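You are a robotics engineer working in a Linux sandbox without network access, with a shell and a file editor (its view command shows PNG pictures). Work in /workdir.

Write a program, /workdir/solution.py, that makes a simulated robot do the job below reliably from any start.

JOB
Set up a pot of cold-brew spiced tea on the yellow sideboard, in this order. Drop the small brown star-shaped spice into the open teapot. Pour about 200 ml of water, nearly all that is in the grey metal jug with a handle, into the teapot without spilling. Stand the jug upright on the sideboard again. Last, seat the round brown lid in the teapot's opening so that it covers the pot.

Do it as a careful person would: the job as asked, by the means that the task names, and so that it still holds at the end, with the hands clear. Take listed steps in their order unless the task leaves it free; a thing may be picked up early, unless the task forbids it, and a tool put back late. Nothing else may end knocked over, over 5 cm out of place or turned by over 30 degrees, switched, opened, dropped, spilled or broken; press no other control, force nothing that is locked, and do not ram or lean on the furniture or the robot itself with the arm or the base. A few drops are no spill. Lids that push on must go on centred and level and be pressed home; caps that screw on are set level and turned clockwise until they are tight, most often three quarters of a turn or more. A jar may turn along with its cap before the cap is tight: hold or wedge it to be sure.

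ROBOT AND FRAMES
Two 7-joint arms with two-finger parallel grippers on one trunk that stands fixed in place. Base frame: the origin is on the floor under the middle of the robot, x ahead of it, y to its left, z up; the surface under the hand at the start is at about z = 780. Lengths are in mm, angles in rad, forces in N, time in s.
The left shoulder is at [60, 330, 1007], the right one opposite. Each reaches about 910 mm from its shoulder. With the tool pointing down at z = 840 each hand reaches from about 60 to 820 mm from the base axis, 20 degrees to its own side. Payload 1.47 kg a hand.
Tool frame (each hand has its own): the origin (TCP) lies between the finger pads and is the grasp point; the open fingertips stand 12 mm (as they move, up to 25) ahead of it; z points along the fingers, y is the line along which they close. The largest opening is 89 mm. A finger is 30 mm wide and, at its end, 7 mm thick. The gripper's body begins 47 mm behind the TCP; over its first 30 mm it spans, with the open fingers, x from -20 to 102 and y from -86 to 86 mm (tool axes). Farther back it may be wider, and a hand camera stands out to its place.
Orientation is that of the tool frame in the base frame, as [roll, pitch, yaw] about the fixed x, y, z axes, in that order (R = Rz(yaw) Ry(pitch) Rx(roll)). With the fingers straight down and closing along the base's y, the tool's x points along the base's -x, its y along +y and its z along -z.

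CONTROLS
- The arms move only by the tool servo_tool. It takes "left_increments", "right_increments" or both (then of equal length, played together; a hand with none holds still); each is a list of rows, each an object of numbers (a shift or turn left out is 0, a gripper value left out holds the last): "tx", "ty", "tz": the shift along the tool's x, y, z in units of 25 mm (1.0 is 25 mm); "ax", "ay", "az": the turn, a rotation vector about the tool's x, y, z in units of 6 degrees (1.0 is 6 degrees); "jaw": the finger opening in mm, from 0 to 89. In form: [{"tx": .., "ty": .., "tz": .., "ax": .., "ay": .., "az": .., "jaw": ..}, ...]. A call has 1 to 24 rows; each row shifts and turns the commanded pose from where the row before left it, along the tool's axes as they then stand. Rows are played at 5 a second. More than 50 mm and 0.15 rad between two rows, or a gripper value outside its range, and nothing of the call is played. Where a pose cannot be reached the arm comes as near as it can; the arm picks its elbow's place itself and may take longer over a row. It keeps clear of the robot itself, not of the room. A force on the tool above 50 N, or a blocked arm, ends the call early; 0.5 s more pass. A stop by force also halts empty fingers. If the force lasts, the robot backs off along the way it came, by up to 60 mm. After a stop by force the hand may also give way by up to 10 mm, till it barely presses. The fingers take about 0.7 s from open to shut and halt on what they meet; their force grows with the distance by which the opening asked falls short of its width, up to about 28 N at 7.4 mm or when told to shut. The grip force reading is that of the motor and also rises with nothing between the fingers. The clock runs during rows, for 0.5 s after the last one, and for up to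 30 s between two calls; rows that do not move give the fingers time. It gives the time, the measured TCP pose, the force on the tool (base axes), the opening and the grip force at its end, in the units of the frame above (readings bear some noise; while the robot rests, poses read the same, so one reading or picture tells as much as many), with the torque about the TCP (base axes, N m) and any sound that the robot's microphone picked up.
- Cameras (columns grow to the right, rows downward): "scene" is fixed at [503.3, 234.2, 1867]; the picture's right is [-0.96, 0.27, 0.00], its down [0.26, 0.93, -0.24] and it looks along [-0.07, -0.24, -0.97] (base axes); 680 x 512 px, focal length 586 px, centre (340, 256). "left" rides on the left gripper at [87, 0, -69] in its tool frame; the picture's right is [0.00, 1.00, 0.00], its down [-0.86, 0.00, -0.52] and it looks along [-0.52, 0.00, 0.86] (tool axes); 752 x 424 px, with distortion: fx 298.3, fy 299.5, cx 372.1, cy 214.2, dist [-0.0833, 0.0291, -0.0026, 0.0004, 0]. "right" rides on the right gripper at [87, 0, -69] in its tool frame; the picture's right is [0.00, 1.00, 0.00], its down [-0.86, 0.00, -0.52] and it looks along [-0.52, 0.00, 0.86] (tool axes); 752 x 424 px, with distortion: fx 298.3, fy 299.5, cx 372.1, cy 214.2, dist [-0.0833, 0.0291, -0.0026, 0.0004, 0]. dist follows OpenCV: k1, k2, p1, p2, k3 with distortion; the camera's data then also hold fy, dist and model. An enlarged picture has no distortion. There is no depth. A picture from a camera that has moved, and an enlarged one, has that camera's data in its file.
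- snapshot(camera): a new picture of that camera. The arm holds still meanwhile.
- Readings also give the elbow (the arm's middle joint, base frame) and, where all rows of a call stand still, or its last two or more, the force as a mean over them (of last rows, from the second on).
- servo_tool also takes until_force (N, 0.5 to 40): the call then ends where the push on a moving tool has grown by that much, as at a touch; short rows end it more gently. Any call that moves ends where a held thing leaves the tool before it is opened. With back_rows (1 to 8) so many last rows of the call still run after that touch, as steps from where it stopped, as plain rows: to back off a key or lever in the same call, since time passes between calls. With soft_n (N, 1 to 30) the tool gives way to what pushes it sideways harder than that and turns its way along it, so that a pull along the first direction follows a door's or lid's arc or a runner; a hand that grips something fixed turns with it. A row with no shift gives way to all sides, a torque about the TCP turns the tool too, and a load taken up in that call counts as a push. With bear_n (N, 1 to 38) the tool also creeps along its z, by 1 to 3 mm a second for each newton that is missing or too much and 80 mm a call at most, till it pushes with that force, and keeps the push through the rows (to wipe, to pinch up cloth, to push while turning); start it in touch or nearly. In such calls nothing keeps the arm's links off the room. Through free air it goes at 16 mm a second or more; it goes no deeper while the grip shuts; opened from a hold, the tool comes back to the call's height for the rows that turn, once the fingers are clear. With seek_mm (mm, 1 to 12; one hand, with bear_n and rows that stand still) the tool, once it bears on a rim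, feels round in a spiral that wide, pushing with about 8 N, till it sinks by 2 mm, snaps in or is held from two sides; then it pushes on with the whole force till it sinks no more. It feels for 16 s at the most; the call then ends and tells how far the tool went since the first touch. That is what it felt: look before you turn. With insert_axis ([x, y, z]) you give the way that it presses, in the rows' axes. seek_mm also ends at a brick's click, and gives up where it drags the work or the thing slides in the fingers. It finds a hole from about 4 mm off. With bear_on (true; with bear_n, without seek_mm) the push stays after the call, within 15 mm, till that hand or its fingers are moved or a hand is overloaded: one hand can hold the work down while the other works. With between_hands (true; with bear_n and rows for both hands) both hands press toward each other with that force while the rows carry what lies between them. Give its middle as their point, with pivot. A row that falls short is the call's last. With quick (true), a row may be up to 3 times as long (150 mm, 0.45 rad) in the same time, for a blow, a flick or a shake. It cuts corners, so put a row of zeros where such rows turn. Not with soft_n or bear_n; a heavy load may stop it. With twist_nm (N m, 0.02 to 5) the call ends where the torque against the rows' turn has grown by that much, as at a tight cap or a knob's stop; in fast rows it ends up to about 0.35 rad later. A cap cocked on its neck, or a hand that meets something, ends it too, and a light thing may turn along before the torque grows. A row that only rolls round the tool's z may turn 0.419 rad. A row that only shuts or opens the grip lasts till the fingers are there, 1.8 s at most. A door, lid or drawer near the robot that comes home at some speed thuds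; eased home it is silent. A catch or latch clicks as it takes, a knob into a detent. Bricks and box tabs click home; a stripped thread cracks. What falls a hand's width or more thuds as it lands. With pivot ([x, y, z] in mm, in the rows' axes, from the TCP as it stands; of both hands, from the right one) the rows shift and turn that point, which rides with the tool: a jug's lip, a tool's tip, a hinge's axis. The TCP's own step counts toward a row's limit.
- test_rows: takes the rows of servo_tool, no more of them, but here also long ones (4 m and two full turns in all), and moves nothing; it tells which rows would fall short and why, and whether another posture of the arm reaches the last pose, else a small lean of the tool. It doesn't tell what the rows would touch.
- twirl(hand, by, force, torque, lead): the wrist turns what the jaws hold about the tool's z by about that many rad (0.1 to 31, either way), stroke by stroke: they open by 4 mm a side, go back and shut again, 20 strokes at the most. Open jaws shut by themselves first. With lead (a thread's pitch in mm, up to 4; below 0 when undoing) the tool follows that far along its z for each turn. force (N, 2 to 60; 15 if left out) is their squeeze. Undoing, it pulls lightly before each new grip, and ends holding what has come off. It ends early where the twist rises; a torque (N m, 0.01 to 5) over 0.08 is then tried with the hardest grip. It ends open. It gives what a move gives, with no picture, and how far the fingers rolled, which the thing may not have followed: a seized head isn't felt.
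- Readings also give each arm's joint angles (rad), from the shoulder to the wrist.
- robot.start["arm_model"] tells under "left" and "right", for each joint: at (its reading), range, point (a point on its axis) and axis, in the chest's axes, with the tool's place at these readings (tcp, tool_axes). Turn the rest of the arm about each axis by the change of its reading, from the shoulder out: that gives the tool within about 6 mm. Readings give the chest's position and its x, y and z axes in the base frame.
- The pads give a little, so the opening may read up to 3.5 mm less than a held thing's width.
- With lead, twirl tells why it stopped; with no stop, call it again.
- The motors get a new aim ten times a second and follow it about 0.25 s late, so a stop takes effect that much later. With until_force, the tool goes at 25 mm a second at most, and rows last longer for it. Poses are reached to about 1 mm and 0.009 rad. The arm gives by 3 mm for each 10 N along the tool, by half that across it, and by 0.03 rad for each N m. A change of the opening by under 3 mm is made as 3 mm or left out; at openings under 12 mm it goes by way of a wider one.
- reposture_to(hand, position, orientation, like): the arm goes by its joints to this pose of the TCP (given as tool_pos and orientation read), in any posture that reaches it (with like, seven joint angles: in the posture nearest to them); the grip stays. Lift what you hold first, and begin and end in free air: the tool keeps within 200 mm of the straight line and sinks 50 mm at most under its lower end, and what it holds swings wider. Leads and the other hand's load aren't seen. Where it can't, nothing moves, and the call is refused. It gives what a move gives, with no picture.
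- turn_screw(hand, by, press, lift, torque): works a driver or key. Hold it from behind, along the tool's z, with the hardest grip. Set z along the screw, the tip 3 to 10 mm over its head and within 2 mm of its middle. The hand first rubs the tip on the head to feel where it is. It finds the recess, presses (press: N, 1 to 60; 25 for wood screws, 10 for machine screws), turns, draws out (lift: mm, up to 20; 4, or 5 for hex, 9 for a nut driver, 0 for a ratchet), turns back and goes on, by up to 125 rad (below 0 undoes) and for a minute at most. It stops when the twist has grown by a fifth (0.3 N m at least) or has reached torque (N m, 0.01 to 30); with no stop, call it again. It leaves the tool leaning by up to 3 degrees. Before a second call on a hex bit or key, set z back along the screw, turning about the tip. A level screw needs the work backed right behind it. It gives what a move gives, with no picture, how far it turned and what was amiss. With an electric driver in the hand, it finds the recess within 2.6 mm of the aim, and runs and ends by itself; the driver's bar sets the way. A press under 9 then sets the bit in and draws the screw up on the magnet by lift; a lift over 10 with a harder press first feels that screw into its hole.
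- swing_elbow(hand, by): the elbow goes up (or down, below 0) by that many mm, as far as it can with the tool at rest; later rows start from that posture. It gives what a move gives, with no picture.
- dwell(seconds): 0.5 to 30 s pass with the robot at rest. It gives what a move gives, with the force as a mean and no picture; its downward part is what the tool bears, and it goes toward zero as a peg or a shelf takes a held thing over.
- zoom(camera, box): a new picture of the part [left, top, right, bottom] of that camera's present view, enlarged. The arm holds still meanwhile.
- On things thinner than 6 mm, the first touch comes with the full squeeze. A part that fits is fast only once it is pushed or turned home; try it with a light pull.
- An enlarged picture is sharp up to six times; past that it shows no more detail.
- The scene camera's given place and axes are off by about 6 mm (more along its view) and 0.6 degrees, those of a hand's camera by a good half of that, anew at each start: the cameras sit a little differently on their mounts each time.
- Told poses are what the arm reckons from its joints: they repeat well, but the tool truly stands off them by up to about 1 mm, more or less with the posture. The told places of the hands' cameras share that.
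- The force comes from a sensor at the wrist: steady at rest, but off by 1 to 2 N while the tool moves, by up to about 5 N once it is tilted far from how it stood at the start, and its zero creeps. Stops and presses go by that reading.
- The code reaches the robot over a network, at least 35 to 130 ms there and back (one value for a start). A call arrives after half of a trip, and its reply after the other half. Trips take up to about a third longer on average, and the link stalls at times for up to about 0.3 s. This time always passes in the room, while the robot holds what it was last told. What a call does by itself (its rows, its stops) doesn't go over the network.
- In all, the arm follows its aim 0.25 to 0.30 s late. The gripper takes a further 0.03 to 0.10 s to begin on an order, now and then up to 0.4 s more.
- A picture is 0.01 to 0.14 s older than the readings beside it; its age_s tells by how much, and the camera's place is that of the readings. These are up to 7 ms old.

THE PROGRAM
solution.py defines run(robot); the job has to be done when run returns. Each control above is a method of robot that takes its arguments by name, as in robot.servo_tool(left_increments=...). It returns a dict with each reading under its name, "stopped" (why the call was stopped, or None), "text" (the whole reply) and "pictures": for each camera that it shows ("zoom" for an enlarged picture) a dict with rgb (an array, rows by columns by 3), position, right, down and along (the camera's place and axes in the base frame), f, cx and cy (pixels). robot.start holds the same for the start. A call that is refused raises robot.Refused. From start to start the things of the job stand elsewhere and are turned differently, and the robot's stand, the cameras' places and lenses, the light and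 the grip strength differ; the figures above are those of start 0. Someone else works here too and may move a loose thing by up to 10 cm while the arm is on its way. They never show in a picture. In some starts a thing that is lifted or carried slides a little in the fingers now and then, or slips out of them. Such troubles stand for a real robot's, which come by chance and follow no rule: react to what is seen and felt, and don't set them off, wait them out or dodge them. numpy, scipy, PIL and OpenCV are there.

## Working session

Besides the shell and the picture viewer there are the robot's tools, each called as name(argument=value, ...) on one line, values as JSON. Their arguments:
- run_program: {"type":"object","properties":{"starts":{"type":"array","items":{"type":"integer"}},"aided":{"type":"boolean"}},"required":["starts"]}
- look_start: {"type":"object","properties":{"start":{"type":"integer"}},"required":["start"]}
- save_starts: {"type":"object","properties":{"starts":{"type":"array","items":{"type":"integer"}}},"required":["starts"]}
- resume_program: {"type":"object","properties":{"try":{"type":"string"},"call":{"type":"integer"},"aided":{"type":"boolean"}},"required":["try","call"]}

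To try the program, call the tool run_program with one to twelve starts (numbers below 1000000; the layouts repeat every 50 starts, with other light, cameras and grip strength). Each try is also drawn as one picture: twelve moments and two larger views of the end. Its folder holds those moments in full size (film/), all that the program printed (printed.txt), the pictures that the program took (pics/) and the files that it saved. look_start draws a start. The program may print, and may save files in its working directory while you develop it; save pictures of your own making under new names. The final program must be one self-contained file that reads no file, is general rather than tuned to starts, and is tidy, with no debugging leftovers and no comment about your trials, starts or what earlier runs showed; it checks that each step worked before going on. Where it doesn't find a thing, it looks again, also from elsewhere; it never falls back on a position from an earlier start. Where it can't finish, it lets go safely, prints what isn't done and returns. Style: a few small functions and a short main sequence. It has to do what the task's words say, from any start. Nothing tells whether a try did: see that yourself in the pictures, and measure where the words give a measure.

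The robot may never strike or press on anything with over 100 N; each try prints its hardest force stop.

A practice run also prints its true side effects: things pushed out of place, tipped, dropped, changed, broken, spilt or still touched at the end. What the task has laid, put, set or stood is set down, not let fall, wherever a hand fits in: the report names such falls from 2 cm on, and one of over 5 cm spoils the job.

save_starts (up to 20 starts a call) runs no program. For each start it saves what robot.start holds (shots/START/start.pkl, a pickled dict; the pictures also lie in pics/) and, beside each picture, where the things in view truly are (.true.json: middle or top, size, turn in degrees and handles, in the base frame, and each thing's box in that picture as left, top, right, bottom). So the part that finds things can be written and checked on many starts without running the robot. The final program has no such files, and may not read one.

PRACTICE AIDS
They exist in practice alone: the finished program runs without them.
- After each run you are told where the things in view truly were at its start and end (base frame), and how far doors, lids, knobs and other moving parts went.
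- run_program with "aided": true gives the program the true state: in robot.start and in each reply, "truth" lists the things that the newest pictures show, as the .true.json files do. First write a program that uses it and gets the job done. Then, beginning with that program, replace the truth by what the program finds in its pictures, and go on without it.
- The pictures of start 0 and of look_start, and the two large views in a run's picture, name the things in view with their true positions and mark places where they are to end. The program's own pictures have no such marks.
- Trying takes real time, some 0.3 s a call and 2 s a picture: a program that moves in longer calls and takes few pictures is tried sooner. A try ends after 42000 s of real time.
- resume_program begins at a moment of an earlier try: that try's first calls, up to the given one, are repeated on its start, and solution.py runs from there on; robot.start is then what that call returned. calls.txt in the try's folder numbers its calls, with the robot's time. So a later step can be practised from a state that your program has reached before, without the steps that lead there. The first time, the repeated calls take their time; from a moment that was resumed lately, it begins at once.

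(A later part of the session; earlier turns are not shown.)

run_program(starts=[118,119,120,121,122,123,124,125,126,127,128,129], aided=true)

```text
start 118: the program ran to its end; ended at 276 s after 162 calls; force stops 0; side effects: none; picture: runs/051_start118/film.png
truly, at the start (base frame, mm): star anise middle [455.0, 259.0, 784.0], turned -45.0 degrees; teapot middle [574.0, 42.0, 839.0], turned 41.0 degrees; pewter jug middle [346.0, -42.0, 850.0], turned 5.0 degrees; yellow sideboard top top [505.0, 355.0, 780.0], turned -90.0 degrees; teapot lid middle [360.0, 169.0, 800.0], turned 97.0 degrees; parsley plant middle [450.0, 380.0, 889.0], turned -90.0 degrees; right buffet lamp middle [510.0, -320.0, 1180.0], turned -180.0 degrees
truly, at the end (base frame, mm): teapot middle [574.0, 42.0, 839.0], turned 41.0 degrees; pewter jug middle [338.0, -44.0, 850.0], turned 2.0 degrees; yellow sideboard top top [505.0, 355.0, 780.0], turned -90.0 degrees; teapot lid middle [576.0, 43.0, 909.0], turned 99.0 degrees; parsley plant middle [450.0, 380.0, 889.0], turned -90.0 degrees; right buffet lamp middle [510.0, -320.0, 1180.0], turned -180.0 degrees; yellow sideboard ring drawer middle [411.0, -182.0, 664.0], slid to 0.0 (shut 0.0, open 323.0); fruit bowl middle [430.0, 600.0, 816.0], turned -90.0 degrees
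truly, parts that move: yellow sideboard ring drawer slides from 0 (shut) to 323 (open) mm: 0 at the start, 0 to 0 on the way, 0 at the end
   [survey] 3 star 3 lid 3 teapot 1/0d jug 1/0d plant 5 lamp 2
star left [  0.   24.  -85.7]
pinch 26 30.4 10.5
   [stop] 52.3 stopped in row 11 (left hand): the held thing left the tool; the commanded pose is now the measured one
Trouble: stopped in row 11 (left hand): the held thing left the tool; the commanded pose is now the measured one
   [truth] star [455. 259. 786.] -> [333. 270. 786.] yaw -45.0 55.0 tilt 0 t 58.5
   [survey] 3 star 4 lid 3 teapot 2/0d jug 2/0d plant 17 lamp 1
star left [  0.    0.  -58.1]
pinch 23 28.5 11.3
   [held] star [-0.  -0.1 19.6] tilt 20 turn [  0. -20.] w 27.9 t 102.9
   [held] star [-0.4  0.  19.5] tilt 20 turn [  0. -20.] w 27.9 t 108.2
in pot 0.7434734106063843
   [truth] star [575.  44. 899.] -> [564.  74. 794.] yaw 81.0 -83.0 tilt 0 t 117.7
   [survey] 3 lid 3 teapot 1/0d jug 2/0d plant 18 lamp 2
   [survey] 3 lid 3 teapot 1/0d jug 1/0d plant 18 lamp 2
heading -9 pinch [  0.    0.  162.5] handle 5
   [truth] jug [322.6 -44.  921. ] -> [320.5 -41.4 925. ] yaw 5.0 1.0 tilt 7 t 165.3
rim [ 0.  4. -3.] 0.9531539 9.6
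   [held] jug [-17.9 -32.6  33.7] tilt 5 turn [-0.3  0.4] w 9.9 t 173.6
rim [0.  2.5 1.5] 0.92001885 9.9
   [held] jug [-17.9 -32.2  32.9] tilt 6 turn [0.1 0.2] w 9.9 t 178.1
rim [0.  2.5 1.5] 0.95934546 9.9
   [held] jug [-17.9 -32.8  33.1] tilt 61 turn [-66.4   0. ] w 9.9 t 183.8
rim [0.  1.5 1. ] 0.9633815 9.9
POURED 2.0999999999999996 slid 1.0
put back [-0.4  0.   3.2] [ 0.2 -0.5 -2.7]
   [truth] jug [ 669.8   32.5 1070. ] -> [314.5 -44.8 921. ] yaw -87.0 2.0 tilt 0 t 218.3
   [truth] star [564.  74. 794.] -> [614.  22. 814.] yaw -83.0 -15.0 tilt 1 t 218.3
   [survey] 3 lid 3 teapot 1/0d jug 2/1d plant 18 lamp 2
lid left [  0.    0.  -28.7]
lid fit [ 0.2  0.4 -0. ] 0.7789529
   [held] lid [-2.2 -0.6 39.5] tilt 20 turn [ -0.  -20.2] w 19.5 t 263.4
lid fit [-0.2 -0.4  0.5] 0.8124428
seat -0.20000000000004547 [-0.1  0.1  0.9]
   [truth] lid [ 484.   95. 1031.] -> [576.  43. 899.] yaw 97.0 99.0 tilt 0 t 272.7

start 119: the program ran to its end; ended at 220 s after 132 calls; force stops 0; side effects: none; picture: runs/051_start119/film.png
truly, at the start (base frame, mm): star anise middle [478.0, -83.0, 784.0], turned 100.0 degrees; teapot middle [550.0, 116.0, 839.0], turned 40.0 degrees; pewter jug middle [295.0, -240.0, 850.0], turned -88.0 degrees; yellow sideboard top top [505.0, 305.0, 780.0], turned -90.0 degrees; teapot lid middle [304.0, 78.0, 800.0], turned -153.0 degrees; parsley plant middle [450.0, 330.0, 889.0], turned -90.0 degrees; right buffet lamp middle [510.0, -370.0, 1180.0], turned 180.0 degrees
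truly, at the end (base frame, mm): teapot middle [550.0, 116.0, 839.0], turned 40.0 degrees; pewter jug middle [293.0, -232.0, 850.0], turned -86.0 degrees; yellow sideboard top top [505.0, 305.0, 780.0], turned -90.0 degrees; teapot lid middle [554.0, 117.0, 909.0], turned -129.0 degrees; parsley plant middle [450.0, 330.0, 889.0], turned -90.0 degrees; right buffet lamp middle [510.0, -370.0, 1180.0], turned 180.0 degrees; fruit bowl middle [430.0, 550.0, 816.0], turned -90.0 degrees; yellow sideboard ring drawer middle [411.0, -232.0, 664.0], slid to 0.0 (shut 0.0, open 323.0)
truly, parts that move: yellow sideboard ring drawer slides from 0 (shut) to 323 (open) mm: 0 at the start, 0 to 0 on the way, 0 at the end
   [survey] 3 star 2 lid 1 teapot 1/0d jug 3/1d plant 10 lamp 2
star left [  0.    0.  -44.6]
pinch 23 29.6 15.5
   [held] star [-0.2 -0.1 17.4] tilt 20 turn [ -0.1 -20. ] w 28.1 t 57.1
   [held] star [-0.2 -0.3 17.2] tilt 20 turn [ -0.1 -20. ] w 28.1 t 61.7
in pot 0.7777387499809265
   [truth] star [551. 119. 903.] -> [578. 102. 794.] yaw 131.0 168.0 tilt 0 t 70.8
   [survey] 3 lid 1 teapot 1/0d jug 3/1d plant 10 lamp 2
   [survey] 3 lid 1 teapot 1/0d jug 3/1d plant 10 lamp 2
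heading -8 pinch [ 0.   0.  70.5] handle 273
   [truth] jug [ 294.2 -216.5  921. ] -> [ 296.  -216.5  925. ] yaw -88.0 -90.0 tilt 7 t 114.3
rim [ 0.   3.  -1.5] 0.991913 9.6
   [held] jug [-18.3 -31.9  29.7] tilt 7 turn [ 0.2 -0.2] w 9.2 t 122.5
rim [0.  2.5 1. ] 0.9897234 9.2
   [held] jug [-17.9 -31.8  30.6] tilt 7 turn [-0.3 -0.2] w 9.2 t 127.2
rim [0.  2.5 1.5] 0.98112 9.2
   [held] jug [-16.5 -32.   30.5] tilt 59 turn [-66.1   0.3] w 8.8 t 132.9
rim [0.  1.5 0. ] 0.96762735 8.8
POURED 2.21 slid 0.0
put back [-0.4  0.2 -0.3] [-0.1  0.3 -4.8]
   [truth] jug [ 640.7  111.3 1071. ] -> [ 291.4 -208.6  921. ] yaw -82.0 -86.0 tilt 0 t 166.7
   [truth] star [578. 102. 794.] -> [544.  96. 813.] yaw 168.0 -62.0 tilt 1 t 166.7
   [survey] 3 lid 1 teapot 2/0d jug 3/1d plant 11 lamp 2
lid left [  0.    0.  -46.1]
lid fit [-0.4 -0.3  1.5] 0.7618988
   [held] lid [-3.5 -0.3 41.3] tilt 18 turn [ -0.3 -20. ] w 19.2 t 207.6
lid fit [-1.1 -0.3  0.5] 0.75209826
seat 1.0000000000001137 [ 0.1 -0.4  0.7]
   [truth] lid [ 454.  162. 1029.] -> [554. 117. 899.] yaw -129.0 -129.0 tilt 0 t 217.1

start 120: the program ran to its end; ended at 233 s after 132 calls; force stops 0; side effects: none; picture: runs/051_start120/film.png
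truly, at the start (base frame, mm): star anise middle [361.0, -28.0, 784.0], turned -123.0 degrees; teapot middle [576.0, 30.0, 839.0], turned 94.0 degrees; pewter jug middle [537.0, -193.0, 850.0], turned 5.0 degrees; yellow sideboard top top [505.0, 255.0, 780.0], turned -90.0 degrees; teapot lid middle [353.0, 59.0, 800.0], turned -8.0 degrees; parsley plant middle [450.0, 280.0, 889.0], turned -90.0 degrees
truly, at the end (base frame, mm): teapot middle [576.0, 30.0, 839.0], turned 94.0 degrees; pewter jug middle [532.0, -189.0, 850.0], turned 7.0 degrees; yellow sideboard top top [505.0, 255.0, 780.0], turned -90.0 degrees; teapot lid middle [578.0, 36.0, 909.0], turned 5.0 degrees; parsley plant middle [450.0, 280.0, 889.0], turned -90.0 degrees; right buffet lamp middle [510.0, -420.0, 1180.0], turned 180.0 degrees; fruit bowl middle [430.0, 500.0, 816.0], turned -90.0 degrees; yellow sideboard ring drawer middle [411.0, -282.0, 664.0], slid to 0.0 (shut 0.0, open 323.0)
truly, parts that move: yellow sideboard ring drawer slides from 0 (shut) to 323 (open) mm: 0 at the start, 0 to 0 on the way, 0 at the end
   [survey] 3 star 3 lid 4 teapot 3/0d jug 2/0d plant 13 lamp 1
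star right [ 0.   0.  89.8]
pinch 23 28.8 15.6
   [held] star [-0.7 -1.3 19.8] tilt 20 turn [ -0.2 -19.9] w 27.6 t 55.3
   [held] star [ 0.5 -0.6 19.2] tilt 20 turn [  0.3 -19.9] w 27.6 t 60.0
in pot 0.7796118259429932
   [truth] star [576.  34. 899.] -> [605.  36. 793.] yaw -169.0 -13.0 tilt 174 t 69.2
   [survey] 3 lid 4 teapot 3/0d jug 2/0d plant 12 lamp 2
   [survey] 3 lid 4 teapot 3/0d jug 2/0d plant 12 lamp 2
heading -10 pinch [ 0.   0.  27.5] handle 5
   [truth] jug [ 513.6 -195.   921. ] -> [ 514.6 -197.6  924. ] yaw 5.0 4.0 tilt 7 t 118.8
rim [ 0.  3. -1.] 0.9874749 9.2
   [held] jug [ 17.6 -32.1  29.1] tilt 7 turn [ 0.2 -0.2] w 9.2 t 127.1
rim [ 0.  3. -1.] 0.9852042 9.2
   [held] jug [ 17.6 -33.1  28.7] tilt 7 turn [-0.3  0.1] w 9.2 t 131.1
rim [ 0.   4.  -1.5] 0.96360594 9.2
   [held] jug [ 18.  -32.2  28.5] tilt 60 turn [-66.8  -0.1] w 9.2 t 137.0
rim [ 0.   2.5 -2. ] 0.9148271 9.2
POURED 1.8400000000000007 slid 0
put back [-0.8 -0.6 -1. ] [-0.3  0.1 -3.6]
   [truth] jug [ 663.8   12.4 1072. ] -> [ 508.7 -191.9  921. ] yaw 67.0 7.0 tilt 0 t 171.1
   [truth] star [605.  36. 793.] -> [608.  36. 814.] yaw -13.0 -17.0 tilt 179 t 171.1
   [survey] 3 lid 4 teapot 3/0d jug 1/0d plant 13 lamp 2
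lid left [  0.    0.  -42.2]
lid fit [-0.3 -0.4  0.5] 0.7974981
   [held] lid [-3.8  0.2 40.4] tilt 20 turn [ -0. -20.] w 19.6 t 219.1
lid fit [-1.1  0.3  1.5] 0.80590373
seat -0.8999999999999773 [-0.2  0.6  0.3]
   [truth] lid [ 486.   87. 1029.] -> [578.  36. 899.] yaw 6.0 5.0 tilt 0 t 229.3

start 121: the program ran to its end; ended at 223 s after 132 calls; force stops 0; side effects: none; picture: runs/051_start121/film.png
truly, at the start (base frame, mm): star anise middle [288.0, 33.0, 784.0], turned 90.0 degrees; teapot middle [569.0, 82.0, 839.0], turned 105.0 degrees; pewter jug middle [313.0, -97.0, 850.0], turned -157.0 degrees; yellow sideboard top top [455.0, 355.0, 780.0], turned -90.0 degrees; teapot lid middle [391.0, 103.0, 800.0], turned -169.0 degrees; right buffet lamp middle [460.0, -320.0, 1180.0], turned 180.0 degrees; parsley plant middle [400.0, 380.0, 889.0], turned -90.0 degrees
truly, at the end (base frame, mm): teapot middle [569.0, 82.0, 839.0], turned 105.0 degrees; pewter jug middle [314.0, -89.0, 850.0], turned -158.0 degrees; yellow sideboard top top [455.0, 355.0, 780.0], turned -90.0 degrees; teapot lid middle [569.0, 85.0, 909.0], turned -141.0 degrees; right buffet lamp middle [460.0, -320.0, 1180.0], turned 180.0 degrees; parsley plant middle [400.0, 380.0, 889.0], turned -90.0 degrees; yellow sideboard ring drawer middle [361.0, -182.0, 664.0], slid to 0.0 (shut 0.0, open 323.0); fruit bowl middle [380.0, 600.0, 816.0], turned -90.0 degrees; yellow sideboard linen drawer middle [362.0, 355.0, 664.0], slid to 0.0 (shut 0.0, open 323.0)
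truly, parts that move: yellow sideboard linen drawer slides from 0 (shut) to 323 (open) mm: 0 at the start, 0 to 0 on the way, 0 at the end; yellow sideboard ring drawer slides from 0 (shut) to 323 (open) mm: 0 at the start, 0 to 0 on the way, 0 at the end
   [survey] 3 star 2 lid 3 teapot 2/-1d jug 3/0d plant 6 lamp 4
star left [ 0.   0.  67.8]
pinch 23 28.1 14.0
   [held] star [ 0.9  1.  19. ] tilt 20 turn [ -0.1 -20.1] w 28.1 t 58.0
   [held] star [ 0.9  0.2 19.2] tilt 20 turn [ -0.1 -20.1] w 28.1 t 62.4
in pot 0.7633661625680002
   [truth] star [566.  88. 899.] -> [551. 109. 794.] yaw -2.0 -76.0 tilt 0 t 70.7
   [survey] 3 lid 3 teapot 3/-1d jug 1/0d plant 4 lamp 4
   [survey] 3 lid 3 teapot 2/-1d jug 4/-1d plant 3 lamp 4
heading -6 pinch [ 0.   0.  -0.5] handle 202
   [truth] jug [334.6 -87.8 921. ] -> [335.9 -89.6 925. ] yaw -157.0 -159.0 tilt 6 t 114.2
rim [ 0.   1.5 -0.5] 0.99471086 9.8
   [held] jug [-19.4 -32.1  28.5] tilt 7 turn [-0.1 -0.2] w 9.8 t 122.2
rim [0. 2. 0.] 0.9948621 9.8
   [held] jug [-19.5 -33.   28.2] tilt 7 turn [-0.  -0.2] w 9.8 t 126.5
rim [ 0.   3.5 -0.5] 0.9894613 9.8
   [held] jug [-19.4 -32.7  28.4] tilt 59 turn [-66.8   0.2] w 9.8 t 132.1
rim [ 0.   3.  -0.5] 0.9878843 9.8
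POURED 1.9500000000000002 slid 0
put back [ 0.5  0.4 -0.8] [-0.1  0.1 -3. ]
   [truth] jug [ 658.    82.4 1073. ] -> [335.8 -80.2 921. ] yaw -85.0 -158.0 tilt 0 t 165.6
   [truth] star [551. 109. 794.] -> [609.  88. 814.] yaw -76.0 19.0 tilt 1 t 165.6
   [survey] 3 lid 3 teapot 5/-1d jug 2/0d plant 3 lamp 4
lid left [  0.    0.  -49.1]
lid fit [ 1.  -0.4 -0.5] 0.77175355
   [held] lid [-1.8  0.  39.1] tilt 20 turn [ -0.2 -20. ] w 19.5 t 210.6
lid fit [ 0.3 -1.1 -0. ] 0.7908287
seat -0.7999999999999545 [-0.1  0.1  0.4]
   [truth] lid [ 474.  135. 1031.] -> [569.  85. 899.] yaw -139.0 -141.0 tilt 0 t 219.9

start 122: the program ran to its end; ended at 261 s after 156 calls; force stops 0; side effects: none; picture: runs/051_start122/film.png
truly, at the start (base frame, mm): star anise middle [334.0, 97.0, 784.0], turned 122.0 degrees; teapot middle [568.0, 99.0, 839.0], turned -82.0 degrees; pewter jug middle [456.0, -156.0, 850.0], turned 19.0 degrees; yellow sideboard top top [505.0, 305.0, 780.0], turned -90.0 degrees; teapot lid middle [310.0, 205.0, 800.0], turned -140.0 degrees; parsley plant middle [450.0, 330.0, 889.0], turned -90.0 degrees; fruit bowl middle [430.0, 550.0, 816.0], turned -90.0 degrees
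truly, at the end (base frame, mm): teapot middle [568.0, 100.0, 839.0], turned -82.0 degrees; pewter jug middle [450.0, -157.0, 850.0], turned 17.0 degrees; yellow sideboard top top [505.0, 305.0, 780.0], turned -90.0 degrees; teapot lid middle [568.0, 97.0, 909.0], turned -129.0 degrees; parsley plant middle [450.0, 330.0, 889.0], turned -90.0 degrees; right buffet lamp middle [510.0, -370.0, 1180.0], turned 180.0 degrees; fruit bowl middle [430.0, 550.0, 816.0], turned -90.0 degrees; yellow sideboard ring drawer middle [411.0, -232.0, 664.0], slid to 0.0 (shut 0.0, open 323.0)
truly, parts that move: yellow sideboard ring drawer slides from 0 (shut) to 323 (open) mm: 0 at the start, 0 to 0 on the way, 0 at the end
   [survey] 3 star 4 lid 6 teapot 2/0d jug 1/0d plant 13 lamp 1
star left [  0.    0.  -69.9]
pinch 26 29.7 12.3
   [held] star [-0.4 -0.4 18.9] tilt 20 turn [ -0.  -20.1] w 29.7 t 55.5
   [held] star [-0.8 -0.3 19.7] tilt 19 turn [ -0.  -19.9] w 29.7 t 60.1
in pot 0.7908984422683716
   [truth] star [566.  98. 899.] -> [560.  82. 794.] yaw 169.0 -135.0 tilt 0 t 68.5
   [survey] 3 lid 7 teapot 2/0d jug 1/0d plant 13 lamp 1
   [survey] 3 lid 6 teapot 2/0d jug 1/1d plant 13 lamp 1
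heading -10 pinch [ 0.   0.  42.5] handle 20
rim [ 0.   3.5 -1. ] 0.96317446 9.2
   [held] jug [ 18.1 -31.9  29.5] tilt 6 turn [-0.4 -0.1] w 9.2 t 121.1
rim [ 0.   3.  -0.5] 0.9742799 9.2
   [held] jug [ 17.5 -30.2  30.5] tilt 7 turn [ 0.3 -0.2] w 8.7 t 125.2
rim [0.  1.5 2.5] 0.9836028 8.7
   [held] jug [ 16.6 -29.9  31.2] tilt 59 turn [-65.7   0.2] w 8.7 t 130.9
rim [0. 2. 2.] 0.8472538 8.7
POURED 1.9400000000000004 slid 2.0
put back [ 0.3 -0.5  0.4] [ 0.2 -0.4 -3.3]
   [truth] jug [ 654.3   73.1 1074. ] -> [ 427.5 -163.9  921. ] yaw 63.0 17.0 tilt 0 t 164.2
   [truth] star [560.  82. 794.] -> [558.  56. 814.] yaw -135.0 152.0 tilt 1 t 164.2
   [survey] 3 lid 7 teapot 3/0d jug 1/0d plant 13 lamp 1
lid left [  0.    0.  -27.7]
   [truth] lid [310. 205. 790.] -> [328. 150. 790.] yaw -140.0 -139.0 tilt 0 t 202.2
lid fit [-11.9  -1.1 -11.5] 0.23791704
Trouble: the lid is not square in the fingers
   [survey] 3 lid 5 teapot 3/0d jug 1/0d plant 13 lamp 1
lid left [  0.    0.  -34.7]
lid fit [-1.  -0.5 -0.5] 0.7538379
   [held] lid [-3.4 -0.9 38.1] tilt 20 turn [ -0. -20.] w 19.3 t 248.4
lid fit [-1.  -0.5 -1. ] 0.7623321
seat 0.0 [-0.7 -0.5  0.5]
   [truth] lid [ 470.  143. 1031.] -> [568.  97. 899.] yaw -128.0 -129.0 tilt 0 t 257.9

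start 123: the program ran to its end; ended at 231 s after 134 calls; force stops 0; side effects: none; picture: runs/051_start123/film.png
truly, at the start (base frame, mm): star anise middle [340.0, -38.0, 784.0], turned -105.0 degrees; teapot middle [613.0, 98.0, 839.0], turned 171.0 degrees; pewter jug middle [436.0, -208.0, 850.0], turned -179.0 degrees; yellow sideboard top top [555.0, 255.0, 780.0], turned -90.0 degrees; teapot lid middle [357.0, 174.0, 800.0], turned 98.0 degrees; parsley plant middle [500.0, 280.0, 889.0], turned -90.0 degrees
truly, at the end (base frame, mm): teapot middle [613.0, 98.0, 839.0], turned 171.0 degrees; pewter jug middle [440.0, -202.0, 850.0], turned 178.0 degrees; yellow sideboard top top [555.0, 255.0, 780.0], turned -90.0 degrees; teapot lid middle [611.0, 99.0, 909.0], turned 117.0 degrees; parsley plant middle [500.0, 280.0, 889.0], turned -90.0 degrees; fruit bowl middle [480.0, 500.0, 816.0], turned -90.0 degrees; right buffet lamp middle [560.0, -420.0, 1180.0], turned 180.0 degrees; yellow sideboard ring drawer middle [461.0, -282.0, 664.0], slid to 0.0 (shut 0.0, open 323.0)
truly, parts that move: yellow sideboard ring drawer slides from 0 (shut) to 323 (open) mm: 0 at the start, 0 to 0 on the way, 0 at the end
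   [survey] 3 star 0 lid 2 teapot 2/0d jug 4/-1d plant 1 lamp 7
star right [ 0.   0.  46.2]
pinch 23 28.8 14.1
   [held] star [-0.9  0.1 18.8] tilt 21 turn [  0.1 -19.9] w 28.3 t 52.6
   [held] star [-0.1  0.1 19. ] tilt 21 turn [ -0.2 -20.1] w 28.3 t 57.2
in pot 0.7833872437477112
   [truth] star [607.  99. 900.] -> [635.  96. 793.] yaw -117.0 70.0 tilt 174 t 65.8
   [survey] 3 lid 1 teapot 3/0d jug 4/0d plant 14 lamp 8
   [survey] 3 lid 1 teapot 2/0d jug 4/0d plant 14 lamp 7
heading 18 pinch [  0.    0.  -21.5] handle 181
   [truth] jug [ 459.5 -207.6  921. ] -> [ 459.5 -211.8  924. ] yaw -179.0 178.0 tilt 6 t 111.4
rim [0. 1. 0.] 0.9918628 9.6
   [held] jug [-19.1 -32.9  30. ] tilt 7 turn [ 0.1 -0.1] w 9.6 t 119.4
rim [0.  1.5 0. ] 0.97767687 9.6
   [held] jug [-19.  -32.9  30.2] tilt 7 turn [0.2 0.1] w 9.6 t 126.2
rim [0.  3.  0.5] 0.9767642 9.6
   [held] jug [-20.  -33.6  29.5] tilt 60 turn [-66.7   0. ] w 9.6 t 131.9
rim [ 0.   3.5 -0.5] 0.99176824 9.6
POURED 1.8999999999999995 slid 0
put back [0.4 0.5 0.2] [-0.2  0.1 -2.8]
   [truth] jug [ 693.   130.7 1071. ] -> [ 463.5 -202.8  921. ] yaw -62.0 178.0 tilt 0 t 169.6
   [truth] star [635.  96. 793.] -> [594.  61. 814.] yaw 70.0 100.0 tilt 179 t 169.6
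   [survey] 3 lid 2 teapot 3/0d jug 2/0d plant 13 lamp 7
lid left [  0.   0. -43.]
lid fit [-2.1 -0.8  1.5] 0.7614985
   [held] lid [-3.8  0.3 39.6] tilt 20 turn [  0.  -20.1] w 19.6 t 217.4
lid fit [-2.5 -0.4  2. ] 0.77955556
seat -2.300000000000068 [ 0.6  0.2 -0.1]
   [truth] lid [ 510.  143. 1030.] -> [611.  99. 899.] yaw 116.0 117.0 tilt 0 t 227.2

start 124: the program ran to its end; ended at 223 s after 132 calls; force stops 0; side effects: none; picture: runs/051_start124/film.png
truly, at the start (base frame, mm): star anise middle [378.0, 225.0, 784.0], turned -69.0 degrees; teapot middle [573.0, 26.0, 839.0], turned -125.0 degrees; pewter jug middle [315.0, -63.0, 850.0], turned 146.0 degrees; yellow sideboard top top [505.0, 305.0, 780.0], turned -90.0 degrees; teapot lid middle [312.0, 333.0, 800.0], turned 176.0 degrees; parsley plant middle [450.0, 330.0, 889.0], turned -90.0 degrees
truly, at the end (base frame, mm): teapot middle [573.0, 26.0, 839.0], turned -125.0 degrees; pewter jug middle [312.0, -68.0, 850.0], turned 145.0 degrees; yellow sideboard top top [505.0, 305.0, 780.0], turned -90.0 degrees; teapot lid middle [571.0, 23.0, 909.0], turned -80.0 degrees; parsley plant middle [450.0, 330.0, 889.0], turned -90.0 degrees; right buffet lamp middle [510.0, -370.0, 1180.0], turned 180.0 degrees; fruit bowl middle [430.0, 550.0, 816.0], turned -90.0 degrees; yellow sideboard ring drawer middle [411.0, -232.0, 664.0], slid to 0.0 (shut 0.0, open 323.0)
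truly, parts that move: yellow sideboard ring drawer slides from 0 (shut) to 323 (open) mm: 0 at the start, 0 to 0 on the way, 0 at the end; yellow sideboard linen drawer slides from 0 (shut) to 323 (open) mm: 0 at the start, 0 to 0 on the way, 0 at the end
   [survey] 3 star 5 lid 2 teapot 0/0d jug 3/-2d plant 9 lamp 0
star left [  0.   16.  -93.7]
pinch 23 28.3 15.0
   [held] star [ 6.7  1.3 21.6] tilt 36 turn [  0.1 -20.1] w 28.3 t 52.5
   [held] star [ 7.3  1.2 22.1] tilt 36 turn [  0.1 -20.1] w 28.3 t 56.9
in pot 0.7628594040870667
   [truth] star [575.  20. 899.] -> [586.  33. 794.] yaw -2.0 -21.0 tilt 0 t 66.2
   [survey] 3 lid 2 teapot 0/0d jug 3/-2d plant 9 lamp 1
   [survey] 3 lid 2 teapot 3/0d jug 3/-2d plant 10 lamp 0
heading -6 pinch [  0.    0.  166.5] handle 144
rim [0. 3. 0.] 0.97611237 9.6
   [held] jug [ 18.9 -32.4  29.7] tilt 6 turn [-0.2 -0.1] w 9.6 t 119.3
rim [0. 3. 0.] 0.9642285 9.6
   [held] jug [ 20.1 -33.6  29.7] tilt 7 turn [-0.1  0. ] w 9.6 t 123.5
rim [0. 2. 1.] 0.98892194 9.6
   [held] jug [ 19.8 -33.4  29.5] tilt 60 turn [-66.7  -0.1] w 9.6 t 129.2
rim [0.  2.5 0.5] 0.84979856 9.6
POURED 2.04 slid 0.5
put back [-0.6 -0.9 -0.4] [-0.3 -0.5 -3.6]
   [truth] jug [ 661.1    7.5 1072. ] -> [331.3 -81.5 921. ] yaw 73.0 145.0 tilt 0 t 162.4
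   [truth] star [586.  33. 794.] -> [565.  64. 814.] yaw -21.0 102.0 tilt 1 t 162.4
   [survey] 3 lid 2 teapot 0/0d jug 2/-2d plant 9 lamp 0
lid left [   0.     8.  -134.8]
lid fit [-1.  -0.4  0.1] 0.68715644
   [held] lid [-2.1  1.2 38.9] tilt 28 turn [ -0.  -19.9] w 19.6 t 209.9
lid fit [-0.8 -0.  -0.9] 0.7550384
seat 0.15571090013463618 [0.1 1.2 0. ]
   [truth] lid [ 480.   76. 1031.] -> [571.  23. 899.] yaw -83.0 -80.0 tilt 0 t 220.1

start 125: the program ran to its end; ended at 257 s after 157 calls; force stops 0; side effects: none; picture: runs/051_start125/film.png
truly, at the start (base frame, mm): star anise middle [263.0, 44.0, 784.0], turned -175.0 degrees; teapot middle [516.0, 10.0, 839.0], turned -161.0 degrees; pewter jug middle [236.0, -265.0, 850.0], turned -100.0 degrees; yellow sideboard top top [455.0, 255.0, 780.0], turned -90.0 degrees; teapot lid middle [238.0, 206.0, 800.0], turned 35.0 degrees; parsley plant middle [400.0, 280.0, 889.0], turned -90.0 degrees; right buffet lamp middle [460.0, -420.0, 1180.0], turned -180.0 degrees
truly, at the end (base frame, mm): teapot middle [516.0, 10.0, 839.0], turned -161.0 degrees; pewter jug middle [231.0, -259.0, 850.0], turned -103.0 degrees; yellow sideboard top top [455.0, 255.0, 780.0], turned -90.0 degrees; teapot lid middle [513.0, 9.0, 909.0], turned 94.0 degrees; parsley plant middle [400.0, 280.0, 889.0], turned -90.0 degrees; right buffet lamp middle [460.0, -420.0, 1180.0], turned -180.0 degrees; fruit bowl middle [380.0, 500.0, 816.0], turned -90.0 degrees
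truly, parts that move: yellow sideboard linen drawer slides from 0 (shut) to 323 (open) mm: 0 at the start, 0 to 0 on the way, 0 at the end
   [survey] 3 star 2 lid 6 teapot 1/0d jug 5/0d plant 11 lamp 1
star left [  0.    0.  -54.4]
pinch 23 29.2 11.0
   [held] star [ 0.2 -0.  19.3] tilt 20 turn [ -0.  -20.2] w 29.2 t 56.4
   [held] star [-1.3 -0.2 19.5] tilt 20 turn [  0.1 -20. ] w 29.2 t 60.9
in pot 0.7445232250780156
   [truth] star [510.  10. 898.] -> [508. -21. 793.] yaw -154.0 104.0 tilt 174 t 70.0
   [survey] 3 lid 7 teapot 1/0d jug 5/0d plant 2 lamp 2
   [survey] 3 lid 7 teapot 1/0d jug 5/0d plant 11 lamp 1
heading -8 pinch [ 0.   0.  57.5] handle 260
   [truth] jug [ 240.1 -241.9  921. ] -> [ 243.9 -243.   925. ] yaw -100.0 -102.0 tilt 7 t 112.0
rim [0.  2.5 0.5] 0.98713785 9.2
   [held] jug [-18.5 -34.1  28.7] tilt 7 turn [-0.2  0.2] w 9.2 t 120.2
rim [0.  2.  0.5] 0.9797789 9.2
   [held] jug [-18.5 -33.   28.5] tilt 7 turn [-0.2  0. ] w 9.2 t 124.3
rim [0.  2.  0.5] 0.9866251 9.2
   [held] jug [-18.4 -34.6  28.2] tilt 59 turn [-66.9  -0.1] w 9.6 t 130.2
rim [0. 2. 0.] 0.9930054 9.6
POURED 2.3900000000000006 slid 0.0
put back [-1.   0.2 -0.8] [ 0.1  0.2 -2.8]
   [truth] jug [ 603.8   -2.5 1070. ] -> [ 236.3 -236.1  921. ] yaw -87.0 -103.0 tilt 0 t 163.6
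   [truth] star [508. -21. 793.] -> [507. -21. 814.] yaw 104.0 103.0 tilt 179 t 163.6
   [survey] 3 lid 7 teapot 1/0d jug 5/0d plant 8 lamp 2
lid left [  0.    0.  -35.8]
   [truth] lid [238. 206. 790.] -> [284. 185. 790.] yaw 35.0 35.0 tilt 0 t 197.8
lid fit [ 8.8  2.9 -2.5] 0.29887408
Trouble: the lid is not square in the fingers
   [survey] 3 lid 7 teapot 2/0d jug 6/0d plant 8 lamp 1
lid left [  0.    0.  -93.9]
lid fit [-0.5  0.   0. ] 0.8176824
   [held] lid [-3.1 -0.5 39.4] tilt 19 turn [  0.2 -19.8] w 19.6 t 244.8
lid fit [-1.  -0.4 -0. ] 0.7940874
seat 0.0 [-0.3 -0.3 -0.2]
   [truth] lid [ 428.   70. 1030.] -> [513.   9. 899.] yaw 92.0 94.0 tilt 0 t 254.2

start 126: the program ran to its end; ended at 233 s after 139 calls; force stops 0; side effects: none; picture: runs/051_start126/film.png
truly, at the start (base frame, mm): star anise middle [338.0, -53.0, 784.0], turned 88.0 degrees; teapot middle [641.0, 6.0, 839.0], turned 68.0 degrees; pewter jug middle [302.0, -150.0, 850.0], turned -174.0 degrees; yellow sideboard top top [505.0, 255.0, 780.0], turned -90.0 degrees; teapot lid middle [460.0, 129.0, 800.0], turned 87.0 degrees; parsley plant middle [450.0, 280.0, 889.0], turned -90.0 degrees; right buffet lamp middle [510.0, -420.0, 1180.0], turned 180.0 degrees
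truly, at the end (base frame, mm): teapot middle [641.0, 6.0, 839.0], turned 68.0 degrees; pewter jug middle [304.0, -147.0, 850.0], turned -176.0 degrees; teapot lid middle [644.0, 10.0, 909.0], turned 101.0 degrees; parsley plant middle [450.0, 280.0, 889.0], turned -90.0 degrees; right buffet lamp middle [510.0, -420.0, 1180.0], turned 180.0 degrees; fruit bowl middle [430.0, 500.0, 816.0], turned -90.0 degrees; yellow sideboard ring drawer middle [411.0, -282.0, 664.0], slid to 0.0 (shut 0.0, open 323.0)
truly, parts that move: yellow sideboard ring drawer slides from 0 (shut) to 323 (open) mm: 0 at the start, 0 to 0 on the way, 0 at the end; yellow sideboard linen drawer slides from 0 (shut) to 323 (open) mm: 0 at the start, 0 to 0 on the way, 0 at the end
   [survey] 3 star 4 lid 2 teapot 1/0d jug 4/1d plant 12 lamp 5
star right [ 0.  24.  74.9]
pinch 23 29.1 14.1
   [held] star [10.1 -0.  20.9] tilt 45 turn [  0.2 -20.1] w 28.8 t 50.6
   [held] star [10.1 -0.  21. ] tilt 45 turn [ -0.  -19.9] w 28.8 t 55.1
in pot 0.7843431234359741
   [truth] star [649.  12. 901.] -> [658.   5. 794.] yaw 51.0 97.0 tilt 0 t 63.9
   [survey] 3 lid 2 teapot 2/0d jug 2/1d plant 12 lamp 5
   [survey] 3 lid 2 teapot 2/1d jug 4/1d plant 13 lamp 6
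heading -10 pinch [  0.    0.  -15.5] handle 187
   [truth] jug [ 325.4 -147.5  921. ] -> [ 325.4 -150.4  925. ] yaw -174.0 -176.0 tilt 7 t 105.6
rim [ 0.   2.5 -1.5] 0.99201465 9.6
   [held] jug [-19.6 -33.9  28.6] tilt 7 turn [-0.2 -0.2] w 9.6 t 113.7
rim [ 0.   2.  -1.5] 0.9833461 9.6
   [held] jug [-19.3 -34.1  29. ] tilt 7 turn [-0.2 -0.6] w 9.6 t 118.6
rim [ 0.  3. -2.] 0.97942114 9.6
   [held] jug [-19.3 -33.4  28.2] tilt 59 turn [-66.5   0.3] w 9.6 t 124.2
rim [ 0.   3.5 -2. ] 0.95071006 9.6
POURED 1.6599999999999997 slid 0
   [truth] star [658.   5. 794.] -> [667.  41. 813.] yaw 97.0 66.0 tilt 1 t 140.1
rim [ 0.   1.5 -2.5] 0.83995 9.6
POURED 1.7299999999999995 slid 0
put back [ 0.5 -0.3 -0.8] [ 0.2 -0.4 -2.8]
   [truth] jug [ 734.    -4.5 1072. ] -> [ 327.4 -145.4  921. ] yaw -90.0 -176.0 tilt 0 t 173.6
   [survey] 3 lid 2 teapot 2/0d jug 4/1d plant 11 lamp 5
lid left [  0.    0.  -41.4]
lid fit [-1.1  0.3 -0.5] 0.7798911
   [held] lid [-3.7  0.8 38.2] tilt 20 turn [  0.2 -19.7] w 19.6 t 217.2
lid fit [-1.5  1.3 -0.5] 0.78242743
seat -0.10000000000002274 [ 0.1 -0.1  0.1]
   [truth] lid [ 549.   61. 1031.] -> [644.  10. 899.] yaw 98.0 101.0 tilt 0 t 229.1

start 127: the program ran to its end; ended at 247 s after 134 calls; force stops 0; side effects: none; picture: runs/051_start127/film.png
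truly, at the start (base frame, mm): star anise middle [457.0, -44.0, 784.0], turned 80.0 degrees; teapot middle [627.0, -3.0, 839.0], turned 134.0 degrees; pewter jug middle [388.0, 77.0, 850.0], turned -179.0 degrees; yellow sideboard top top [505.0, 355.0, 780.0], turned -90.0 degrees; teapot lid middle [309.0, 214.0, 800.0], turned 122.0 degrees; parsley plant middle [450.0, 380.0, 889.0], turned -90.0 degrees; right buffet lamp middle [510.0, -320.0, 1180.0], turned 180.0 degrees
truly, at the end (base frame, mm): teapot middle [627.0, -3.0, 839.0], turned 134.0 degrees; pewter jug middle [394.0, 76.0, 850.0], turned -176.0 degrees; yellow sideboard top top [505.0, 355.0, 780.0], turned -90.0 degrees; teapot lid middle [626.0, -1.0, 909.0], turned 104.0 degrees; parsley plant middle [450.0, 380.0, 889.0], turned -90.0 degrees; right buffet lamp middle [510.0, -320.0, 1180.0], turned 180.0 degrees; yellow sideboard ring drawer middle [411.0, -182.0, 664.0], slid to 0.0 (shut 0.0, open 323.0); fruit bowl middle [430.0, 600.0, 816.0], turned -90.0 degrees
truly, parts that move: yellow sideboard ring drawer slides from 0 (shut) to 323 (open) mm: 0 at the start, 0 to 0 on the way, 0 at the end; yellow sideboard linen drawer slides from 0 (shut) to 323 (open) mm: 0 at the start, 0 to 0 on the way, 0 at the end
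   [survey] 3 star 2 lid 4 teapot 1/0d jug 3/-1d plant 18 lamp 1
star left [  0.    0.  -28.4]
   [stop] 52.8 stopped in row 1 (left hand): the held thing left the tool; the commanded pose is now the measured one
pinch 23 28.8 12.0
   [held] star [ 0.5  0.8 18.6] tilt 20 turn [  0.2 -20.1] w 28.8 t 59.6
   [held] star [ 0.1  1.2 19.5] tilt 20 turn [ -0.3 -20. ] w 28.8 t 64.2
in pot 0.6075918078422546
   [truth] star [623.   0. 898.] -> [588. -10. 796.] yaw 77.0 73.0 tilt 23 t 73.9
   [survey] 3 lid 5 teapot 1/-1d jug 3/-1d plant 17 lamp 2
   [survey] 3 lid 4 teapot 1/-1d jug 1/0d plant 8 lamp 2
heading -10 pinch [  0.    0.  203.5] handle 181
   [truth] jug [411.5  77.4 921. ] -> [409.5  80.  924. ] yaw -179.0 180.0 tilt 6 t 126.0
rim [ 0.  3. -1.] 0.9811898 9.3
   [held] jug [ 17.2 -31.5  29.5] tilt 7 turn [0.2 0.1] w 9.3 t 134.3
rim [ 0.   3.5 -1. ] 0.994029 9.3
   [held] jug [ 17.3 -31.5  28.9] tilt 7 turn [0.3 0.3] w 9.3 t 140.7
rim [ 0.   3.5 -1. ] 0.97076815 9.3
   [held] jug [ 17.9 -33.6  28.6] tilt 60 turn [-67.4  -0.1] w 9.3 t 146.6
rim [ 0.  4. -1.] 0.9290844 9.3
POURED 1.8200000000000003 slid 0
put back [0.1 0.8 1.2] [ 0.3  0.2 -3.7]
   [truth] jug [ 712.2  -21.8 1072. ] -> [417.4  77.6 921. ] yaw 68.0 -176.0 tilt 0 t 182.4
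   [truth] star [588. -10. 796.] -> [592. -27. 814.] yaw 73.0 101.0 tilt 1 t 182.4
   [survey] 3 lid 4 teapot 1/0d jug 3/-1d plant 8 lamp 2
lid left [  0.    0.  -10.4]
lid fit [0. 0. 0.] 0.72536737
   [held] lid [-4.5  1.4 41.9] tilt 16 turn [ -0. -20.] w 19.2 t 232.3
lid fit [-2.   0.4  2. ] 0.69240695
seat 0.5000000000001137 [ 0.5 -0.1  0.8]
   [truth] lid [ 532.   53. 1028.] -> [626.  -1. 899.] yaw 103.0 104.0 tilt 0 t 242.9

start 128: the program ran to its end; ended at 290 s after 163 calls; force stops 0; side effects: none; picture: runs/051_start128/film.png
truly, at the start (base frame, mm): star anise middle [303.0, -90.0, 784.0], turned 106.0 degrees; teapot middle [593.0, 107.0, 839.0], turned 79.0 degrees; pewter jug middle [491.0, -107.0, 850.0], turned 168.0 degrees; yellow sideboard top top [505.0, 355.0, 780.0], turned -90.0 degrees; teapot lid middle [320.0, 213.0, 800.0], turned -104.0 degrees; right buffet lamp middle [510.0, -320.0, 1180.0], turned -180.0 degrees; parsley plant middle [450.0, 380.0, 889.0], turned -90.0 degrees
truly, at the end (base frame, mm): teapot middle [593.0, 107.0, 839.0], turned 79.0 degrees; pewter jug middle [499.0, -117.0, 850.0], turned 164.0 degrees; yellow sideboard top top [505.0, 355.0, 780.0], turned -90.0 degrees; teapot lid middle [593.0, 113.0, 909.0], turned -99.0 degrees; parsley plant middle [450.0, 380.0, 889.0], turned -90.0 degrees; right buffet lamp middle [510.0, -320.0, 1180.0], turned -180.0 degrees; yellow sideboard ring drawer middle [411.0, -182.0, 664.0], slid to 0.0 (shut 0.0, open 323.0); fruit bowl middle [430.0, 600.0, 816.0], turned -90.0 degrees
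truly, parts that move: yellow sideboard ring drawer slides from 0 (shut) to 323 (open) mm: 0 at the start, 0 to 0 on the way, 0 at the end; yellow sideboard linen drawer slides from 0 (shut) to 323 (open) mm: 0 at the start, 0 to 0 on the way, 0 at the end
   [survey] 3 star 2 lid 3 teapot 3/-2d jug 1/-1d plant 12 lamp 0
star right [ 0.   0.  44.9]
pinch 23 28.9 15.3
   [held] star [ 1.   0.  19.4] tilt 20 turn [  0.1 -20.1] w 28.3 t 54.9
   [held] star [ 1.   0.1 19.5] tilt 20 turn [  0.1 -20.1] w 28.3 t 59.7
in pot 0.7555581597983541
   [truth] star [594. 110. 900.] -> [626. 109. 794.] yaw 106.0 153.0 tilt 0 t 68.6
   [survey] 3 lid 3 teapot 3/-1d jug 1/-1d plant 12 lamp 1
   [survey] 3 lid 3 teapot 3/-2d jug 3/-2d plant 12 lamp 1
heading -10 pinch [  0.    0.  -36.5] handle 166
   [truth] jug [ 514.  -111.9  921. ] -> [ 513.7 -116.1  924. ] yaw 168.0 165.0 tilt 6 t 118.0
rim [ 0.  1. -1.] 0.94162214 9.1
   [held] jug [-16.  -28.5  48. ] tilt 2 turn [-0.3 -0.1] w 10.8 t 126.4
rim [ 0.  -5.5 15.5] 0.8567176 10.8
put back [-1.9 -3.4 16.2] [-0.5 -0.2 -5.4]
Trouble: the jug slid in the fingers
   [truth] jug [ 510.8 -122.7 1072. ] -> [ 513.8 -123.7  921. ] yaw 166.0 166.0 tilt 0 t 141.0
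   [survey] 3 lid 3 teapot 3/-2d jug 4/-1d plant 19 lamp 1
heading -10 pinch [  0.    0.  -37.5] handle 165
   [truth] jug [ 513.8 -123.7  921. ] -> [ 512.6 -127.5  925. ] yaw 166.0 164.0 tilt 7 t 171.1
rim [ 0.   1.5 -1.5] 0.9385781 9.1
   [held] jug [-18.5 -33.3  28.1] tilt 7 turn [0.1 0.4] w 9.1 t 179.5
rim [ 0.   1.5 -1.5] 0.90885603 9.1
   [held] jug [-18.7 -32.5  28.4] tilt 7 turn [-0.1  0. ] w 9.1 t 185.1
rim [ 0.   4.  -1.5] 0.83509845 9.1
   [held] jug [-17.  -32.8  29.2] tilt 60 turn [-67.    0.2] w 9.1 t 191.0
rim [ 0.   4.5 -3.5] 0.64456373 9.1
POURED 1.7000000000000002 slid 0
put back [ 0.5  0.4 -0.6] [-0.4  0.3 -2.7]
   [truth] jug [ 685.4   99.4 1072. ] -> [ 521.6 -123.5  921. ] yaw -86.0 164.0 tilt 0 t 227.1
   [truth] star [626. 109. 794.] -> [553. 100. 814.] yaw 153.0 137.0 tilt 1 t 227.1
   [survey] 3 lid 3 teapot 2/-1d jug 3/-2d plant 3 lamp 1
lid left [  0.    0.  -24.4]
lid fit [-1.3 -0.5  1. ] 0.75440496
   [held] lid [-3.3 -0.1 43.1] tilt 20 turn [ -0.2 -19.9] w 19.2 t 275.6
lid fit [-1.3 -0.5  4. ] 0.7911606
seat -1.1999999999999318 [-0.4 -0.2  0.2]
   [truth] lid [ 498.  151. 1027.] -> [593. 113. 899.] yaw -98.0 -99.0 tilt 0 t 287.1

start 129: the program ran to its end; ended at 208 s after 131 calls; force stops 0; side effects: none; picture: runs/051_start129/film.png
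truly, at the start (base frame, mm): star anise middle [394.0, 222.0, 784.0], turned -72.0 degrees; teapot middle [559.0, 26.0, 839.0], turned 85.0 degrees; pewter jug middle [341.0, -149.0, 850.0], turned 34.0 degrees; yellow sideboard top top [455.0, 305.0, 780.0], turned -90.0 degrees; teapot lid middle [313.0, 12.0, 800.0], turned 139.0 degrees; parsley plant middle [400.0, 330.0, 889.0], turned -90.0 degrees; right buffet lamp middle [460.0, -370.0, 1180.0], turned 180.0 degrees
truly, at the end (base frame, mm): star anise middle [559.0, -1.0, 812.0], turned 73.0 degrees; teapot middle [559.0, 26.0, 839.0], turned 85.0 degrees; pewter jug middle [336.0, -152.0, 850.0], turned 40.0 degrees; yellow sideboard top top [455.0, 305.0, 780.0], turned -90.0 degrees; teapot lid middle [559.0, 30.0, 909.0], turned 122.0 degrees; parsley plant middle [400.0, 330.0, 889.0], turned -90.0 degrees; right buffet lamp middle [460.0, -370.0, 1180.0], turned 180.0 degrees; fruit bowl middle [380.0, 550.0, 816.0], turned -90.0 degrees
truly, parts that move: yellow sideboard ring drawer slides from 0 (shut) to 323 (open) mm: 0 at the start, 0 to 0 on the way, 0 at the end
   [survey] 3 star 2 lid 0 teapot 2/0d jug 1/0d plant 9 lamp 2
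star left [  0.   24.  -93.1]
pinch 23 28.4 11.5
   [held] star [10.5 -0.5 21. ] tilt 45 turn [ -0.  -20.2] w 28.4 t 53.5
   [held] star [10.7  0.1 20.3] tilt 45 turn [  0.  -19.8] w 28.4 t 57.9
in pot 0.7370718121528625
   [truth] star [565.  27. 901.] -> [563.   8. 793.] yaw -1.0 81.0 tilt 174 t 66.4
   [survey] 3 lid 0 teapot 2/0d jug 1/0d plant 12 lamp 2
   [survey] 3 lid 1 teapot 1/0d jug 1/0d plant 10 lamp 3
heading -9 pinch [ 0.   0.  56.5] handle 34
   [truth] jug [ 321.5 -162.1  921. ] -> [ 322.5 -163.1  925. ] yaw 34.0 34.0 tilt 7 t 108.0
rim [ 0.   4.  -1.5] 0.9740996 9.2
   [held] jug [ 18.8 -32.3  29.5] tilt 7 turn [-0.3  0.1] w 9.2 t 116.0
rim [ 0.   3.5 -1.5] 0.96383774 9.2
   [held] jug [ 18.1 -32.5  29.7] tilt 7 turn [ 0.2 -0.5] w 9.2 t 119.3
rim [ 0.   3.5 -1. ] 0.9694479 9.2
   [held] jug [ 17.1 -33.   29.5] tilt 60 turn [-67.    0.1] w 9.2 t 124.9
rim [ 0.  4. -2.] 0.94475645 9.2
POURED 1.7000000000000002 slid 0
put back [ 0.2 -0.7  0.8] [-0.5  0.1 -2.6]
   [truth] jug [ 647.6   10.1 1071. ] -> [ 318.  -167.1  921. ] yaw 69.0 40.0 tilt 0 t 157.3
   [truth] star [563.   8. 793.] -> [559.  -1. 814.] yaw 81.0 73.0 tilt 179 t 157.3
   [survey] 3 lid 0 teapot 2/0d jug 1/0d plant 12 lamp 2
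lid right [ 0.   0.  53.5]
lid fit [-0.3 -0.4 -0.5] 0.7337925
   [held] lid [-3.1  0.1 39.2] tilt 20 turn [  0.2 -20. ] w 19.5 t 195.9
lid fit [-0.3 -0.4 -0. ] 0.79167867
seat -0.5 [ 0.  -0.1  0.6]
   [truth] lid [ 472.  -31. 1031.] -> [559.  30. 899.] yaw 123.0 122.0 tilt 0 t 205.6
```

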